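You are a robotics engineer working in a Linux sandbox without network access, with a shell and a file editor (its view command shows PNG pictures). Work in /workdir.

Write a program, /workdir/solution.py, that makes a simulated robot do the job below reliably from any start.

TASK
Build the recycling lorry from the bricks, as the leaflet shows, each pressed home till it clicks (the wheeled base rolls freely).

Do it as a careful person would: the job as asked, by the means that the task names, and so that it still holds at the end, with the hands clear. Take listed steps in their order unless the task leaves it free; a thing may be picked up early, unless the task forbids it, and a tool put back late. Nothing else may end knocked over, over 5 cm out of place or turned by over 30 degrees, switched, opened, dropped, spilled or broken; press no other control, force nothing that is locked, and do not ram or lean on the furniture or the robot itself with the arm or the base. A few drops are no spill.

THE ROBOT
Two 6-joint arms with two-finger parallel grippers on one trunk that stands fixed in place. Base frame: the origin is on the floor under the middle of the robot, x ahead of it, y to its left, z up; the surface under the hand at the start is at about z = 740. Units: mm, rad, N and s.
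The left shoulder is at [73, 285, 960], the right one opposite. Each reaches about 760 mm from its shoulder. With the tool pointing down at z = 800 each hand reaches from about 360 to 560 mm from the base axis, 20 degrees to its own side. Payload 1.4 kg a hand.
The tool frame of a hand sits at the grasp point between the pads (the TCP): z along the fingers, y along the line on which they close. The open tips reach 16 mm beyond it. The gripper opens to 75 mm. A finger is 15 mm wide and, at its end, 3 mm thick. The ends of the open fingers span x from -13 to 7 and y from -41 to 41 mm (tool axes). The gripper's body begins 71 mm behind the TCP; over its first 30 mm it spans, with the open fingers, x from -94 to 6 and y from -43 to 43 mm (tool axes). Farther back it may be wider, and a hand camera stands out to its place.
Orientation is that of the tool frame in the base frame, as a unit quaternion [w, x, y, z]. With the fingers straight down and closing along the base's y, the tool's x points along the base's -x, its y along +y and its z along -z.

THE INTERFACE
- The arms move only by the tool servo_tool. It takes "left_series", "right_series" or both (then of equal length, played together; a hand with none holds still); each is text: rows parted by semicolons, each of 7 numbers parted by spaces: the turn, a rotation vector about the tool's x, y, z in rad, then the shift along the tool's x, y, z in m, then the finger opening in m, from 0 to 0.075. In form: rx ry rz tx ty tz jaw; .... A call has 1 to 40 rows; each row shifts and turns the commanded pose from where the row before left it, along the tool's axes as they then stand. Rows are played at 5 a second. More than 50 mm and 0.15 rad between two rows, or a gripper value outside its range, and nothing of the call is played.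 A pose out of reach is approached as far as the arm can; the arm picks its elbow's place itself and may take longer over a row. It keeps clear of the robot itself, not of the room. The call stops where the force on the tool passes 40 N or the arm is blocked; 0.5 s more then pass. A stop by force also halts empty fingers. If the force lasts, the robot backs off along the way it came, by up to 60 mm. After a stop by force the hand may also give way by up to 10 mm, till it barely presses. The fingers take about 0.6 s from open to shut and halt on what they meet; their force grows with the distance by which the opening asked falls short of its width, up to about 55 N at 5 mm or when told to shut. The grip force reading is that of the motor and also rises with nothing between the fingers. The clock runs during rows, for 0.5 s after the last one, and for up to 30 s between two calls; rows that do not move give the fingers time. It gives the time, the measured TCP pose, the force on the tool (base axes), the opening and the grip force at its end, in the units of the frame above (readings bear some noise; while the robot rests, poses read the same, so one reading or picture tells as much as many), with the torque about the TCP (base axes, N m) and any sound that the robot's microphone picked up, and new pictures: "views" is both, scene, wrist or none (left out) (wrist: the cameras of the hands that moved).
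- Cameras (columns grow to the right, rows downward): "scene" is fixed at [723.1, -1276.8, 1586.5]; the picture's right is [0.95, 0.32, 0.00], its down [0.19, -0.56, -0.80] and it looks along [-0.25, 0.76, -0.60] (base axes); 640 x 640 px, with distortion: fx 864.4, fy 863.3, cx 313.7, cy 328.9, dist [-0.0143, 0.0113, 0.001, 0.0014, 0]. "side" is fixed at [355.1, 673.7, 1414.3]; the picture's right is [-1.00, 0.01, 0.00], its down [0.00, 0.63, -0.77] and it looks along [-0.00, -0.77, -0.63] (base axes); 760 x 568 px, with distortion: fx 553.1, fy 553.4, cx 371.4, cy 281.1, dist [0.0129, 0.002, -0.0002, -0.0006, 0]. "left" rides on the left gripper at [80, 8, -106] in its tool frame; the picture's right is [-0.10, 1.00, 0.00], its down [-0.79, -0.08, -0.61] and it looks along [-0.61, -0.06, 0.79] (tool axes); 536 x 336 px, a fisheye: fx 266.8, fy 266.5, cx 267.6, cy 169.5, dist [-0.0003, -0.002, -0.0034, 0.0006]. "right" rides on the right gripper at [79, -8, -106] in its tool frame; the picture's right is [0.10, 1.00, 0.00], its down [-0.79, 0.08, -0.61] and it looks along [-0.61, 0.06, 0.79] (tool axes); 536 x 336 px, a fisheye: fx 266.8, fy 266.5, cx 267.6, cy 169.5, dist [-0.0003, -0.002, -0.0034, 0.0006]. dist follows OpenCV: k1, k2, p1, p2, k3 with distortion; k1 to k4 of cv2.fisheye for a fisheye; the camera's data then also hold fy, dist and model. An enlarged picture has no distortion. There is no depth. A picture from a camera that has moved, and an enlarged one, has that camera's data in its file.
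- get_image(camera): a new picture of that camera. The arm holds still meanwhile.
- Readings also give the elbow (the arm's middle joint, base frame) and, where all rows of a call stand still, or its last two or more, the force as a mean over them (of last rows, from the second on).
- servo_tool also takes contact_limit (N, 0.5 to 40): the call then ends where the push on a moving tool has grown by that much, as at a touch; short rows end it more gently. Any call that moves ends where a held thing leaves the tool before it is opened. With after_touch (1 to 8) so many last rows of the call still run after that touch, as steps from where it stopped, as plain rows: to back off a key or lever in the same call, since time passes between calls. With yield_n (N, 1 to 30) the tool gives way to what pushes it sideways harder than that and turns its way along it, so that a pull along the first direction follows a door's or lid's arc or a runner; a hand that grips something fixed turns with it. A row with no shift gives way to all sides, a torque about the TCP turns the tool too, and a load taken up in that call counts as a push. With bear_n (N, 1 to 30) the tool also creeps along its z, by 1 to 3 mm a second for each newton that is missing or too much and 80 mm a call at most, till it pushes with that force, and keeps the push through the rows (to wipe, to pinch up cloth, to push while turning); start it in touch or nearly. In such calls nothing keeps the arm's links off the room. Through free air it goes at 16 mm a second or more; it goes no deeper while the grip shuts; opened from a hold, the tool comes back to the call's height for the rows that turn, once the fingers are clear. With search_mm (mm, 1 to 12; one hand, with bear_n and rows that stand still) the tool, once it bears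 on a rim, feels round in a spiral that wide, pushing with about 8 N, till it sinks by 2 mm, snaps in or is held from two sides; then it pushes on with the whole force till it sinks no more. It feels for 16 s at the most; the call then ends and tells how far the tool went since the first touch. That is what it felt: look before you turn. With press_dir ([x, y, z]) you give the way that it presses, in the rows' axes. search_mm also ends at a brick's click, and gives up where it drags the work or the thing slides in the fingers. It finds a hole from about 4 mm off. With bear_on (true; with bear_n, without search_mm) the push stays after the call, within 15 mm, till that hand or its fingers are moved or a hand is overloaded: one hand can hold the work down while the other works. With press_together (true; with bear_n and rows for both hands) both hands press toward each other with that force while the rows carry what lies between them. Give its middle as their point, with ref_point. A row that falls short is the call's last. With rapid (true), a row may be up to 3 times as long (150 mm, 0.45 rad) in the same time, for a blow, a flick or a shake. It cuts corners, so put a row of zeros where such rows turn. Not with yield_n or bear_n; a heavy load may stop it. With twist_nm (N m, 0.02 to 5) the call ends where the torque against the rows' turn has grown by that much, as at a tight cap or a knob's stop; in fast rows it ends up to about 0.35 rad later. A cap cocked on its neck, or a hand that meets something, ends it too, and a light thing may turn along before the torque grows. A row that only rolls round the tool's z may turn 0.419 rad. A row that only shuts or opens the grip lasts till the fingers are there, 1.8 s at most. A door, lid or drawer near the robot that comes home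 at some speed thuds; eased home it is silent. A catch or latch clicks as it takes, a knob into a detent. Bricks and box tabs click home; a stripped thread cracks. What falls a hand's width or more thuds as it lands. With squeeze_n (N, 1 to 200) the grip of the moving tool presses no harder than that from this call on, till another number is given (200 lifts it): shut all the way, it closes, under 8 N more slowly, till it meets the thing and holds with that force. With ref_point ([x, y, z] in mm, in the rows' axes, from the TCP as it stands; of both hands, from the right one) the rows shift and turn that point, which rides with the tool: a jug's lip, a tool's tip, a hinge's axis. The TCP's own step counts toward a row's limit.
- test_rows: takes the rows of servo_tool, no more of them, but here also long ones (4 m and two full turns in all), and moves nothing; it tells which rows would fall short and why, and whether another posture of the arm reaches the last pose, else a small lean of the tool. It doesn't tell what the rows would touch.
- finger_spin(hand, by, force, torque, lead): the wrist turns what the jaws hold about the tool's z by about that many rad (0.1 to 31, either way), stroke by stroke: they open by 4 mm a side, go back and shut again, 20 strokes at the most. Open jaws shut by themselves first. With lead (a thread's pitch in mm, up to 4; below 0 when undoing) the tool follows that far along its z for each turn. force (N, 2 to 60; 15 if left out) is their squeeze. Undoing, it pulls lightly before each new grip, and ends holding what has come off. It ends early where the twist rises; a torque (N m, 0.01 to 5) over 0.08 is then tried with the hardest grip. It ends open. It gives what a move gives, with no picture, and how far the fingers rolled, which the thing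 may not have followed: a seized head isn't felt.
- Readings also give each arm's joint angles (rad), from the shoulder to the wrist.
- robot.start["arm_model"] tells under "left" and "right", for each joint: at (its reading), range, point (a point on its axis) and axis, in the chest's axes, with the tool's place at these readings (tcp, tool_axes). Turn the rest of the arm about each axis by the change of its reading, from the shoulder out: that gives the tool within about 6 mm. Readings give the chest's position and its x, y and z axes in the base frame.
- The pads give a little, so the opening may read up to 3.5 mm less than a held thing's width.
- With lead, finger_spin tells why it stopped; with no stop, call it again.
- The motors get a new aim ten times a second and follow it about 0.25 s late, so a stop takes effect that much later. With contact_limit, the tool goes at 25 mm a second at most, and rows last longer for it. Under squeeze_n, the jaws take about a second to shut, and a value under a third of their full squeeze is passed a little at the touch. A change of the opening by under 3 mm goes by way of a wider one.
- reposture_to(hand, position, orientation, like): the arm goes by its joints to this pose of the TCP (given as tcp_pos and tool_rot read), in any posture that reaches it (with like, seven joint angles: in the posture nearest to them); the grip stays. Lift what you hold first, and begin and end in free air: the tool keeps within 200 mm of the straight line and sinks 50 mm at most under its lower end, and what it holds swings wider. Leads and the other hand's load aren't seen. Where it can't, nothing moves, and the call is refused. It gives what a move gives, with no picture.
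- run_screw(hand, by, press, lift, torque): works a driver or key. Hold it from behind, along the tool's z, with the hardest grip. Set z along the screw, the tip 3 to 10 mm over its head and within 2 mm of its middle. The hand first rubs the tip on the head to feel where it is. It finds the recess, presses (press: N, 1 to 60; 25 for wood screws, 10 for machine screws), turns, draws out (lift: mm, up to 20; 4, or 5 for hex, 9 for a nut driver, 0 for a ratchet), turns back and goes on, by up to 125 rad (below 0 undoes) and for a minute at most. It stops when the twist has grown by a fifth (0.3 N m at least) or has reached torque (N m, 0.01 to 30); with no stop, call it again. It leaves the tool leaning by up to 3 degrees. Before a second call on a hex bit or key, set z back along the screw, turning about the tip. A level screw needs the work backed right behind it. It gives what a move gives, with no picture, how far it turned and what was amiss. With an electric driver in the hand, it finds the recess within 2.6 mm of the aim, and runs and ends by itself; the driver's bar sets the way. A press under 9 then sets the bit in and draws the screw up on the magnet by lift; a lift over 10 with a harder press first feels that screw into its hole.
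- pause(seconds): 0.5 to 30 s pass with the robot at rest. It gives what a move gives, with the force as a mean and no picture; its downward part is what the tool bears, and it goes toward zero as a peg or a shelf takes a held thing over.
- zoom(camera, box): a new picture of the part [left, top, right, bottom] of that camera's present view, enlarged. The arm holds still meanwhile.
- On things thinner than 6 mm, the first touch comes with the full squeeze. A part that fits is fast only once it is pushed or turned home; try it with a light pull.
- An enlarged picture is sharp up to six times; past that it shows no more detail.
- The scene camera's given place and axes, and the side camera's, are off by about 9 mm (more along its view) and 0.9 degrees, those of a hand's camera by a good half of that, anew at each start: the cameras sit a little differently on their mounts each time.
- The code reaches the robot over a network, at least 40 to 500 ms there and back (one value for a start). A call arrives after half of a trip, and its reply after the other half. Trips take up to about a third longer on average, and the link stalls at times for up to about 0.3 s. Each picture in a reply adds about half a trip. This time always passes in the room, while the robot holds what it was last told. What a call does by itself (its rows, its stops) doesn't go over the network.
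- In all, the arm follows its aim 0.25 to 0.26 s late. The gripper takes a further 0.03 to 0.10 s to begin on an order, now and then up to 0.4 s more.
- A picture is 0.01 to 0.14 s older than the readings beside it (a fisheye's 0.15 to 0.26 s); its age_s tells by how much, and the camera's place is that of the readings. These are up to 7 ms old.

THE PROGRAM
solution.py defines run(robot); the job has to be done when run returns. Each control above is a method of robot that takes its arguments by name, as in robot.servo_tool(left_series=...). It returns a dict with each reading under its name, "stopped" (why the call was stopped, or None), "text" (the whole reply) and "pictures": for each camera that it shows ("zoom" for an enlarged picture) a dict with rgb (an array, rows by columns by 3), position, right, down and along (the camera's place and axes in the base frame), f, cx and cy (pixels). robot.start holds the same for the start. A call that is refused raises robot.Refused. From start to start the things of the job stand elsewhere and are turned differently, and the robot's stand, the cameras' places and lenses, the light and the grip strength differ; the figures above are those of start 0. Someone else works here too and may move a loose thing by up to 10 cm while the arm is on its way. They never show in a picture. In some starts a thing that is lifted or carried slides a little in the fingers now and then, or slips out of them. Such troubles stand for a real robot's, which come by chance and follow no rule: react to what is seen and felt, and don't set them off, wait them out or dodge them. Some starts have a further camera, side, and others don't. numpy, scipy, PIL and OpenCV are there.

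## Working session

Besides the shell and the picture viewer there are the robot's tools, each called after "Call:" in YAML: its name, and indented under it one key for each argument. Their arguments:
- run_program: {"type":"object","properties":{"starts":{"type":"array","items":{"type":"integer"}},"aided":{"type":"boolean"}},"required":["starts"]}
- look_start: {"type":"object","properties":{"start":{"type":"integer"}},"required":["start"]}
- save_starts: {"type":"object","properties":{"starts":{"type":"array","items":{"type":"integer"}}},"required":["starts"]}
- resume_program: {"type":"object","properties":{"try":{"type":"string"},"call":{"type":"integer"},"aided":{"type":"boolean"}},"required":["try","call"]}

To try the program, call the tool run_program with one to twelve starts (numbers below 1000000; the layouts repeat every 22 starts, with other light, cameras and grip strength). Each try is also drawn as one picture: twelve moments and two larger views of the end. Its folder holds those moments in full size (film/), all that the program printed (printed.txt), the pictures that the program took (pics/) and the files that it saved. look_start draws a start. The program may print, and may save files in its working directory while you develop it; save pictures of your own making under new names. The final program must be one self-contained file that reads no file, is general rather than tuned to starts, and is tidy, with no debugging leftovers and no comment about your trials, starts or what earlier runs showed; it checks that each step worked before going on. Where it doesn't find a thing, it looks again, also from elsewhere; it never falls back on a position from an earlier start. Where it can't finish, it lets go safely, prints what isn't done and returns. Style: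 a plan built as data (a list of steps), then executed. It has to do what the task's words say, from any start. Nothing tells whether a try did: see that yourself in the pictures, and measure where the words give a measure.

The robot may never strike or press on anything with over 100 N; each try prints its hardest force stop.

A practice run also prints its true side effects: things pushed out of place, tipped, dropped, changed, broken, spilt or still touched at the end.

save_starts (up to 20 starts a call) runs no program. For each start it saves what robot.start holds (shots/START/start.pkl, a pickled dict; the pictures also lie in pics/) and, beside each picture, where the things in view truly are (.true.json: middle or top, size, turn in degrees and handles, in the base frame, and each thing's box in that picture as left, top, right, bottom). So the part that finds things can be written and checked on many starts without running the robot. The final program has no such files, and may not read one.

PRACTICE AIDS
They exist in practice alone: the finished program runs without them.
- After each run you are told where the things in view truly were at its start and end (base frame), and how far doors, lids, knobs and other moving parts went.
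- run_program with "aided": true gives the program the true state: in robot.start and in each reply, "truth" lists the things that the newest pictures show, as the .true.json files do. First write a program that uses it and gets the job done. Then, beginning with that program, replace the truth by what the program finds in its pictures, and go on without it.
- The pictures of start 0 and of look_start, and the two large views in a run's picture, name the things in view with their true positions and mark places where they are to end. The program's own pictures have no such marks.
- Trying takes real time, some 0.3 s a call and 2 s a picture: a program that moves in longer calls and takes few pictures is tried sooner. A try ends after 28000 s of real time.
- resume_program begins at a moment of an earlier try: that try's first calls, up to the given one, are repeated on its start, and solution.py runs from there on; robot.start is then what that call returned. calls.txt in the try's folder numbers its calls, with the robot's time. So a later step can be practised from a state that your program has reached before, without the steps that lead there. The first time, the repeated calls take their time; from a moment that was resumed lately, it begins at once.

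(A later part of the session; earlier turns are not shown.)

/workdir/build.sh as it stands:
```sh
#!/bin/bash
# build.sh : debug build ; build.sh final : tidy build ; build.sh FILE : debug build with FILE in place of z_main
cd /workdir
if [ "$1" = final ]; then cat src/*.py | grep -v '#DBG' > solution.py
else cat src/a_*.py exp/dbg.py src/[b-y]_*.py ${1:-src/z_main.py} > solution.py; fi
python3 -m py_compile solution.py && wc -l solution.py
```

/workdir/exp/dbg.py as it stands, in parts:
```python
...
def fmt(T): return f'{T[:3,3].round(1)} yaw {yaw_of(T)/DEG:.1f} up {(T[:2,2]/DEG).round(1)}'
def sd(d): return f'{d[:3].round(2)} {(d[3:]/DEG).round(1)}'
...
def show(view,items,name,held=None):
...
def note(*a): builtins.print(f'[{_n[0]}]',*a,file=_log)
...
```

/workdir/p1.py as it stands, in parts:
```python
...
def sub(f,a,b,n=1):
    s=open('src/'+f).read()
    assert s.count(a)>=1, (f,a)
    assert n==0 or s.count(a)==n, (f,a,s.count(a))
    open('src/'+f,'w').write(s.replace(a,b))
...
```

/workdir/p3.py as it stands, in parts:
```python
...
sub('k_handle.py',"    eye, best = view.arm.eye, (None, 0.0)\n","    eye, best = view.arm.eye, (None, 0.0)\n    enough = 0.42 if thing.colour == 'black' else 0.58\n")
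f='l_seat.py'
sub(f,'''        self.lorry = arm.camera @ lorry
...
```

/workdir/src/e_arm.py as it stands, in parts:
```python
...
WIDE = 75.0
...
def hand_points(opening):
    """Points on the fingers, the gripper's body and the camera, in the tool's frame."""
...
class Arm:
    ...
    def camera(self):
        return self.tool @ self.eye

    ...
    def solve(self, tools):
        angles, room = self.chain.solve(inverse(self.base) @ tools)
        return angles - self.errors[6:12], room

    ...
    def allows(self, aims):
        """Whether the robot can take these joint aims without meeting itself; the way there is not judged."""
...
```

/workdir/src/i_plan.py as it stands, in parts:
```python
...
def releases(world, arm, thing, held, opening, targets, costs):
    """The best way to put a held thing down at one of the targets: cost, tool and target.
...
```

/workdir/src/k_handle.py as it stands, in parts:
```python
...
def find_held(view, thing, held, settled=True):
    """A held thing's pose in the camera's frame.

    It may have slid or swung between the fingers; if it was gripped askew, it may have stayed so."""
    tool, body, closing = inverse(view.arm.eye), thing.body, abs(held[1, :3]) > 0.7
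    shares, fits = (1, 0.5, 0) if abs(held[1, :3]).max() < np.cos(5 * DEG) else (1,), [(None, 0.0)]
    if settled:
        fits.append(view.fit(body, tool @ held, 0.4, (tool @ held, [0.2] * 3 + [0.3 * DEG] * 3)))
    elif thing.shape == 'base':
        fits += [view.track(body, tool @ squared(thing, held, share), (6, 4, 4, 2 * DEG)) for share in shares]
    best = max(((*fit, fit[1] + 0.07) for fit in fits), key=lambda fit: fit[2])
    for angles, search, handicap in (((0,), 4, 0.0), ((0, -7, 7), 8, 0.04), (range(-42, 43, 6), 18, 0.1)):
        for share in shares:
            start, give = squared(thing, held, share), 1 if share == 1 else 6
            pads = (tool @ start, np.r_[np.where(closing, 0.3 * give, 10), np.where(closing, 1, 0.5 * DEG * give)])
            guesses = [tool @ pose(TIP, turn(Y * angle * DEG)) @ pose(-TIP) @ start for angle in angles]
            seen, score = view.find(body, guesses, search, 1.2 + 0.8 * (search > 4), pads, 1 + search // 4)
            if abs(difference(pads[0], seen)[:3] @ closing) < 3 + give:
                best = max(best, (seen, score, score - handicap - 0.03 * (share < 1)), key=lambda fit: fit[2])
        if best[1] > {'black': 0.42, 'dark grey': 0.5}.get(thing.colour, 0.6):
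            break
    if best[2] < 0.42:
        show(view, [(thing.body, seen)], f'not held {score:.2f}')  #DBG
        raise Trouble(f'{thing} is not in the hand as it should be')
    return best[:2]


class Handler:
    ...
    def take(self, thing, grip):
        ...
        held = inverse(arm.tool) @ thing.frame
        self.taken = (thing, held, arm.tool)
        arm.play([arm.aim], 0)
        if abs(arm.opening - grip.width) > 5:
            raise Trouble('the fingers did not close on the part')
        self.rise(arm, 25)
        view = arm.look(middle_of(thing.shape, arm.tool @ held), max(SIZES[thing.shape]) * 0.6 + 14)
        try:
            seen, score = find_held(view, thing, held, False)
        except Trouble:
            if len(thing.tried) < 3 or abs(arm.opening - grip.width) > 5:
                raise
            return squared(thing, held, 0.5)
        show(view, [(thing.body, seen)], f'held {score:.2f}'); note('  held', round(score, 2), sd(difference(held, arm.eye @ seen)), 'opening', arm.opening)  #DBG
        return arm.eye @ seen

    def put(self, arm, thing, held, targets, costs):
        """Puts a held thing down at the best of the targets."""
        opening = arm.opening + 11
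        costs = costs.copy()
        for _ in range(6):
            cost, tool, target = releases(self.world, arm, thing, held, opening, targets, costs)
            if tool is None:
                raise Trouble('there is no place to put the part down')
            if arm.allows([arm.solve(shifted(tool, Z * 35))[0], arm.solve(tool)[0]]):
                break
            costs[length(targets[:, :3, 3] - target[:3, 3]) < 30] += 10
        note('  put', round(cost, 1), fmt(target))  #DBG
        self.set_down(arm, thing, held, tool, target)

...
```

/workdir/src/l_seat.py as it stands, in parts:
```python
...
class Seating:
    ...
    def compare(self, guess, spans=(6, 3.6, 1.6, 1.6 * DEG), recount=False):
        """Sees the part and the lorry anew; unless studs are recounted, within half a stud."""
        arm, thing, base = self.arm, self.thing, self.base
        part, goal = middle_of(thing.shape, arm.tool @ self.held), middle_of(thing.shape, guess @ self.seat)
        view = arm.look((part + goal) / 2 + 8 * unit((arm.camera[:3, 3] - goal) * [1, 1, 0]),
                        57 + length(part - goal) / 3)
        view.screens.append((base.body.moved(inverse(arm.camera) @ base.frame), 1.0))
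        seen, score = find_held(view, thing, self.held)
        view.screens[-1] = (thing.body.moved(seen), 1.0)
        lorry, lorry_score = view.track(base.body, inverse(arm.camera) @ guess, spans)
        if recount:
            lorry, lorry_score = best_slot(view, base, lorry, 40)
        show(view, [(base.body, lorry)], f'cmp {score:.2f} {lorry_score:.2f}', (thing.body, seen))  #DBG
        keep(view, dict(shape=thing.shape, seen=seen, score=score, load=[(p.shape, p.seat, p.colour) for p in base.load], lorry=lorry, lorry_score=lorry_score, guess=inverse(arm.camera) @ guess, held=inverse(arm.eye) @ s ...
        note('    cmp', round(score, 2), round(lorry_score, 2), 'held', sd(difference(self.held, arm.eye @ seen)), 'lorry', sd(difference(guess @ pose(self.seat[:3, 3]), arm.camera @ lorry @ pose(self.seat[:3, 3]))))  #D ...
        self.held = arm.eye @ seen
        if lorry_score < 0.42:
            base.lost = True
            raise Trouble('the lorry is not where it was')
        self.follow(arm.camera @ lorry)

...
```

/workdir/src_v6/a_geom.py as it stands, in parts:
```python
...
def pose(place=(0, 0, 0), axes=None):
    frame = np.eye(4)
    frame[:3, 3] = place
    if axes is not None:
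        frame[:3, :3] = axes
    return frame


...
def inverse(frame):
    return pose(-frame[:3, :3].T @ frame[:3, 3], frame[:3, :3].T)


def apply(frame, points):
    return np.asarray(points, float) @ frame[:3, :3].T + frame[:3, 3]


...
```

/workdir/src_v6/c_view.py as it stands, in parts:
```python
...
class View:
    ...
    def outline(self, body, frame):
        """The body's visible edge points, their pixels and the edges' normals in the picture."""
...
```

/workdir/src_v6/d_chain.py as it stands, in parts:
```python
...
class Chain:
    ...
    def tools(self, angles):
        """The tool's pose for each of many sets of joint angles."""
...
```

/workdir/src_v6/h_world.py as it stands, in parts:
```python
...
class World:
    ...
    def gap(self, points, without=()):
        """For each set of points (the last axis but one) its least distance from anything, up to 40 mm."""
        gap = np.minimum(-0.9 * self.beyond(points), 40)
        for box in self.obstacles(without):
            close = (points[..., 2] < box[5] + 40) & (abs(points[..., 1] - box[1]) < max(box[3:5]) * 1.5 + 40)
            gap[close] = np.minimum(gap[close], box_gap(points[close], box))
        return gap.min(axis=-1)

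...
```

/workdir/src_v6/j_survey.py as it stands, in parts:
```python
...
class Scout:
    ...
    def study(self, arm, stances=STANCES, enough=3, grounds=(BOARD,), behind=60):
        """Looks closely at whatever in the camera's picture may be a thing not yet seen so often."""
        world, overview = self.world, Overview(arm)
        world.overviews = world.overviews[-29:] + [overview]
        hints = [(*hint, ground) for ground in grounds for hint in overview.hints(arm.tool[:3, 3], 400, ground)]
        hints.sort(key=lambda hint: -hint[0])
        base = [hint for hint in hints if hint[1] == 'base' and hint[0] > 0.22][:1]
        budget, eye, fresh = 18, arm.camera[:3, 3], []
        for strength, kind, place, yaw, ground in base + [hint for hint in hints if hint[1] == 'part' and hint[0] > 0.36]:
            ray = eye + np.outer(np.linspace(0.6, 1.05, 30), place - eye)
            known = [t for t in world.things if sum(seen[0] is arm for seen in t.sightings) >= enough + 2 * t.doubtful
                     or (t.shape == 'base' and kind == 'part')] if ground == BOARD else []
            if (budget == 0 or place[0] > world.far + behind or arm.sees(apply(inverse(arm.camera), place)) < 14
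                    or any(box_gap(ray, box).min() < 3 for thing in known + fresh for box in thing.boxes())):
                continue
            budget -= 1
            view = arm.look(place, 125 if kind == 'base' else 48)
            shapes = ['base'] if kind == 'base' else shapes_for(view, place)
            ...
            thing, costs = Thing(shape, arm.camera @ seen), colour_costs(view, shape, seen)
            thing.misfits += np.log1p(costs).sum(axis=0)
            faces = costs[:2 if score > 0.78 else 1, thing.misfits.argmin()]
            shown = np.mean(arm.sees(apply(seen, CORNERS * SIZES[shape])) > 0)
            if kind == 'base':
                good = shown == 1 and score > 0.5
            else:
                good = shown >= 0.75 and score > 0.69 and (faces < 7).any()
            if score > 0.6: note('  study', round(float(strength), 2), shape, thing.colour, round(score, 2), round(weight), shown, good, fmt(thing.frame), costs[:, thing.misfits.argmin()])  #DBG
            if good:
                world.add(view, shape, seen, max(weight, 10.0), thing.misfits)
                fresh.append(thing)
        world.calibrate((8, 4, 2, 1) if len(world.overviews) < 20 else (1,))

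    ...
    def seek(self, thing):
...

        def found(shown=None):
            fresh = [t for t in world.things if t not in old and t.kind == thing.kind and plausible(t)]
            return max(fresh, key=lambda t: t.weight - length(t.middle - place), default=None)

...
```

```bash
cd /workdir; ./build.sh final; awk 'length>120{print FILENAME":"FNR": "length}' src/*.py | while read l; do f=${l%%:*}; n=$(echo $l | cut -d: -f2); s=$(sed -n ${n}p $f); case "$s" in *"#DBG"*) ;; *) echo "$f:$n $s";; esac; done; cat > lint.py <<'E'
import ast,re,builtins,collections
src=open('solution.py').read(); tree=ast.parse(src)
words=collections.Counter(re.findall(r'[A-Za-z_]\w*',src))
for n in ast.walk(tree):
    if isinstance(n,(ast.FunctionDef,ast.ClassDef)) and words[n.name]<2 and not n.name.startswith('__'): print('unused def',n.name)
for n in tree.body:
    if isinstance(n,ast.Assign):
        for t in ast.walk(n.targets[0]):
            if isinstance(t,ast.Name) and words[t.id]<2: print('unused const',t.id)
for f in ast.walk(tree):
    if isinstance(f,ast.FunctionDef):
        st={x.id for x in ast.walk(f) if isinstance(x,ast.Name) and isinstance(x.ctx,ast.Store)}|{a.arg for a in f.args.args}
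        ld={x.id for x in ast.walk(f) if isinstance(x,ast.Name) and isinstance(x.ctx,ast.Load)}
        u=[v for v in st-ld if v not in('_','self')]
        if u: print('unused local',f.name,u)
names={x.id for x in ast.walk(tree) if isinstance(x,ast.Name) and isinstance(x.ctx,ast.Load)}
defined={x.id for x in ast.walk(tree) if isinstance(x,ast.Name) and isinstance(x.ctx,ast.Store)}|{x.name for x in ast.walk(tree) if isinstance(x,(ast.FunctionDef,ast.ClassDef,ast.ExceptHandler))}|{x.arg for x in ast.walk(tree) if isinstance(x,ast.arg)}|{(a.asname or a.name) for x in ast.walk(tree) if isinstance(x,(ast.Import,ast.ImportFrom)) for a in x.names}|set(dir(builtins))
print('undefined',names-defined)
attrs=collections.Counter(x.attr for x in ast.walk(tree) if isinstance(x,ast.Attribute) and isinstance(x.ctx,ast.Load))
print('attr never read',{x.attr for x in ast.walk(tree) if isinstance(x,ast.Attribute) and isinstance(x.ctx,ast.Store)}-set(attrs))
E
python3 lint.py
```

```text
2319 solution.py
src/j_survey.py:43         tools = tools[(arm.solve(tools)[1] > 0.15) & (abs(apply(inverse(pose(arm.chain.foot)), tools[:, :3, 3])[:, 1]) < 400)]
src/j_survey.py:61             if worth[k] > 0 and self.world.gap(apply(tool, hand_points(WIDE))) > 22 and arm.allows([arm.solve(tool)[0]]):
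src/j_survey.py:76         for strength, kind, place, yaw, ground in base + [hint for hint in hints if hint[1] == 'part' and hint[0] > 0.36]:
src/k_handle.py:210                 cost = releases(self.world, option.arm, thing, inverse(option.tool), option.width + 10, targets, costs)[0]
unused local scan ['pixels']
unused local study ['strength']
unused local take ['score']
unused local put ['cost']
unused local compare ['score']
unused local found ['shown']
undefined set()
attr never read set()
```

```bash
cd /workdir; cat > t63.py <<'E'
from p1 import *
sub('j_survey.py', "        tools = tools[(arm.solve(tools)[1] > 0.15) & (abs(apply(inverse(pose(arm.chain.foot)), tools[:, :3, 3])[:, 1]) < 400)]\n",
"        tools = tools[(arm.solve(tools)[1] > 0.15) & (abs(tools[:, 1, 3] - arm.chain.foot[1]) < 400)]\n")
sub('j_survey.py', "            if worth[k] > 0 and self.world.gap(apply(tool, hand_points(WIDE))) > 22 and arm.allows([arm.solve(tool)[0]]):\n",
"            clear = worth[k] > 0 and self.world.gap(apply(tool, hand_points(WIDE))) > 22\n            if clear and arm.allows([arm.solve(tool)[0]]):\n")
sub('j_survey.py', """        budget, eye, fresh = 18, arm.camera[:3, 3], []
        for strength, kind, place, yaw, ground in base + [hint for hint in hints if hint[1] == 'part' and hint[0] > 0.36]:
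""", """        parts = [hint for hint in hints if hint[1] == 'part' and hint[0] > 0.36]
        budget, eye, fresh = 18, arm.camera[:3, 3], []
        for _, kind, place, yaw, ground in base + parts:
""")
sub('j_survey.py', "round(float(strength), 2), ", "")
sub('j_survey.py', "def found(shown=None):", "def found(_=None):")
sub('k_handle.py', """                cost = releases(self.world, option.arm, thing, inverse(option.tool), option.width + 10, targets, costs)[0]
""", """                held = inverse(option.tool)
                cost = releases(self.world, option.arm, thing, held, option.width + 10, targets, costs)[0]
""")
sub('k_handle.py', "            seen, score = find_held(view, thing, held, False)\n", "            seen = find_held(view, thing, held, False)\n")
sub('k_handle.py', "show(view, [(thing.body, seen)], f'held {score:.2f}'); note('  held', round(score, 2), sd(", "show(view, [(thing.body, seen)], 'held'); note('  held', sd(")
sub('k_handle.py', "    return best[:2]\n", "    note('    held score', round(best[1], 2))  #DBG\n    return best[0]\n")
sub('k_handle.py', "            cost, tool, target = releases(", "            _, tool, target = releases(")
sub('k_handle.py', "note('  put', round(cost, 1), fmt(target))", "note('  put', fmt(target))")
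sub('l_seat.py', "        seen, score = find_held(view, thing, self.held)\n", "        seen = find_held(view, thing, self.held)\n")
sub('l_seat.py', "f'cmp {score:.2f} {lorry_score:.2f}'", "f'cmp {lorry_score:.2f}'")
sub('l_seat.py', "seen=seen, score=score, ", "seen=seen, ")
sub('l_seat.py', "note('    cmp', round(score, 2), round(lorry_score, 2)", "note('    cmp', round(lorry_score, 2)")
E
python3 t63.py; grep -n "find_held" src/*; grep -n "def scan" -A32 src/c_view.py; cat exp/dbg.py | head -60
```

```text
src/k_handle.py:18:def find_held(view, thing, held, settled=True):
src/k_handle.py:156:            seen = find_held(view, thing, held, False)
src/l_seat.py:106:        seen = find_held(view, thing, self.held)
169:    def scan(self, body, frame, spans):
170-        """Tries a long body at shifts along its own axes and turns about its z, up to the spans.
171-
172-        Gives the merit and the pose of each of the best few."""
173-        edges, pixels, normals = self.outline(body, frame)
174-        if len(edges) < 20:
175-            return []
176-        depths = apply(frame, edges[:, 0])[:, 2]
177-        chosen = np.searchsorted(np.cumsum(depths ** -2), np.linspace(0, (depths ** -2).sum(), 352)[1:-1])
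178-        points, normals = edges[chosen, 0], normals[chosen]
179-        doubled = np.c_[normals[:, 0] ** 2 - normals[:, 1] ** 2, 2 * normals.prod(axis=1)]
180-        counts = np.ceil(np.divide(spans, (1.0, 1.2, 1.6, 1.6 * DEG))).astype(int)
181-        ranges = [np.linspace(-span, span, 2 * count + 1) for span, count in zip(spans, counts)]
182-        shifts = np.array(list(itertools.product(*ranges[:3]))) @ frame[:3, :3].T
183-        shrink = int(np.clip(round(0.7 * self.focal / depths[chosen].mean()), 1, 6))
184-        pivot, found = pose(points.mean(axis=0)), []
185-        for yaw in ranges[3]:
186-            turned = frame @ pivot @ flat(0, 0, 0, yaw) @ inverse(pivot)
187-            spots = self.project(np.float32(apply(turned, points)) + np.float32(shifts)[:, None]) / shrink
188-            merits = cv2.remap(self.coarse(shrink), np.float32(spots), None, cv2.INTER_LINEAR)
189-            merits = merits.reshape(len(shifts), -1) @ np.float32(doubled).ravel() / len(points)
190-            for _ in range(2):
191-                best = merits.argmax()
192-                found.append((merits[best], shifted(turned, shifts[best])))
193-                merits[abs((shifts - shifts[best]) @ frame[:3, 0]) < 1.9] = -1
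194-        return sorted(found, key=lambda place: -place[0])
195-
196-    def track(self, body, frame, spans):
197-        """The best fit of a long body within the spans of a guess, and its score."""
198-        best = (frame, 0.0)
199-        for _, start in self.scan(body, frame, spans)[:4]:
200-            best = max(best, self.fit(body, start, 1.2), key=lambda fit: fit[1])
201-            if best[1] > 0.76:
import pickle, time, os, builtins, traceback, sys
np.set_printoptions(precision=2, suppress=True, linewidth=200)
cv2.setNumThreads(1)
T0=time.time()
def fmt(T): return f'{T[:3,3].round(1)} yaw {yaw_of(T)/DEG:.1f} up {(T[:2,2]/DEG).round(1)}'
def sd(d): return f'{d[:3].round(2)} {(d[3:]/DEG).round(1)}'
_n=[0]; _felt=[]
def show(view,items,name,held=None):
    im=view.rgb[...,::-1].copy()
    for k,(body,T) in enumerate(items+([held] if held else [])):
        keep=view.screens
        if k==len(items): view.screens=keep[:-1]
        e,s=view.support(body,T); view.screens=keep
        if not len(e): continue
        for p,w in zip(view.trace(e,T)[0],s): cv2.circle(im,tuple(np.round(p*16).astype(int)),12,(0,255,0) if w>.4 else (255,0,255),-1,cv2.LINE_AA,4)
    _n[0]+=1; cv2.putText(im,f'{_n[0]} {name}',(4,530),0,.8,(0,255,255),2); os.makedirs('dbg',exist_ok=True); cv2.imwrite(f'dbg/{_n[0]:03d}.jpg',im)
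_log=open('log.txt','a',buffering=1) if 'start' in os.getcwd() else sys.stdout
def note(*a): builtins.print(f'[{_n[0]}]',*a,file=_log)
def notes(text): return [l for l in text.split('\n') if l and not re.match(r'(left_|right_|chest|clock|head pan|\w+ joints allow|stops so far)',l)]
def guarded(f):
    def run(robot):
        try: f(robot)
        except Exception as e: note(traceback.format_exc()); builtins.print('EXC',repr(e)[:100])
        import resource; note('end cpu',round(time.process_time()),'wall',round(time.time()-T0),'rss',resource.getrusage(0).ru_maxrss//1024)
    return run
def keep(view,d):
    os.makedirs('cmp',exist_ok=True)
    d.update(jpg=cv2.imencode('.png',view.rgb)[1],f=view.focal,c=view.centre+.5,opening=view.arm.opening)
    pickle.dump(d,open(f'cmp/{_n[0]:03d}.pkl','wb'))
```

```bash
cd /workdir; python3 - <<'E'
from p1 import *
sub('c_view.py', "        edges, pixels, normals = self.outline(body, frame)\n        if len(edges) < 20:\n            return []", "        edges, _, normals = self.outline(body, frame)\n        if len(edges) < 20:\n            return []")
sub('k_handle.py', """        if best[1] > {'black'""", """        if best[1] > {'black'""")
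E
sed -n 18,46p src/k_handle.py; ./build.sh final; python3 lint.py; ./build.sh; cp -r src src_v7; df -h /workdir | tail -1
```

```text
def find_held(view, thing, held, settled=True):
    """A held thing's pose in the camera's frame.

    It may have slid or swung between the fingers; if it was gripped askew, it may have stayed so."""
    tool, body, closing = inverse(view.arm.eye), thing.body, abs(held[1, :3]) > 0.7
    shares, fits = (1, 0.5, 0) if abs(held[1, :3]).max() < np.cos(5 * DEG) else (1,), [(None, 0.0)]
    if settled:
        fits.append(view.fit(body, tool @ held, 0.4, (tool @ held, [0.2] * 3 + [0.3 * DEG] * 3)))
    elif thing.shape == 'base':
        fits += [view.track(body, tool @ squared(thing, held, share), (6, 4, 4, 2 * DEG)) for share in shares]
    best = max(((*fit, fit[1] + 0.07) for fit in fits), key=lambda fit: fit[2])
    for angles, search, handicap in (((0,), 4, 0.0), ((0, -7, 7), 8, 0.04), (range(-42, 43, 6), 18, 0.1)):
        for share in shares:
            start, give = squared(thing, held, share), 1 if share == 1 else 6
            pads = (tool @ start, np.r_[np.where(closing, 0.3 * give, 10), np.where(closing, 1, 0.5 * DEG * give)])
            guesses = [tool @ pose(TIP, turn(Y * angle * DEG)) @ pose(-TIP) @ start for angle in angles]
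            seen, score = view.find(body, guesses, search, 1.2 + 0.8 * (search > 4), pads, 1 + search // 4)
            if abs(difference(pads[0], seen)[:3] @ closing) < 3 + give:
                best = max(best, (seen, score, score - handicap - 0.03 * (share < 1)), key=lambda fit: fit[2])
        if best[1] > {'black': 0.42, 'dark grey': 0.5}.get(thing.colour, 0.6):
            break
    if best[2] < 0.42:
        show(view, [(thing.body, seen)], f'not held {score:.2f}')  #DBG
        raise Trouble(f'{thing} is not in the hand as it should be')
    note('    held score', round(best[1], 2))  #DBG
    return best[0]


class Handler:
2322 solution.py
undefined set()
attr never read set()
2392 solution.py
/dev/vda        252G   13G   69G  16% /
```

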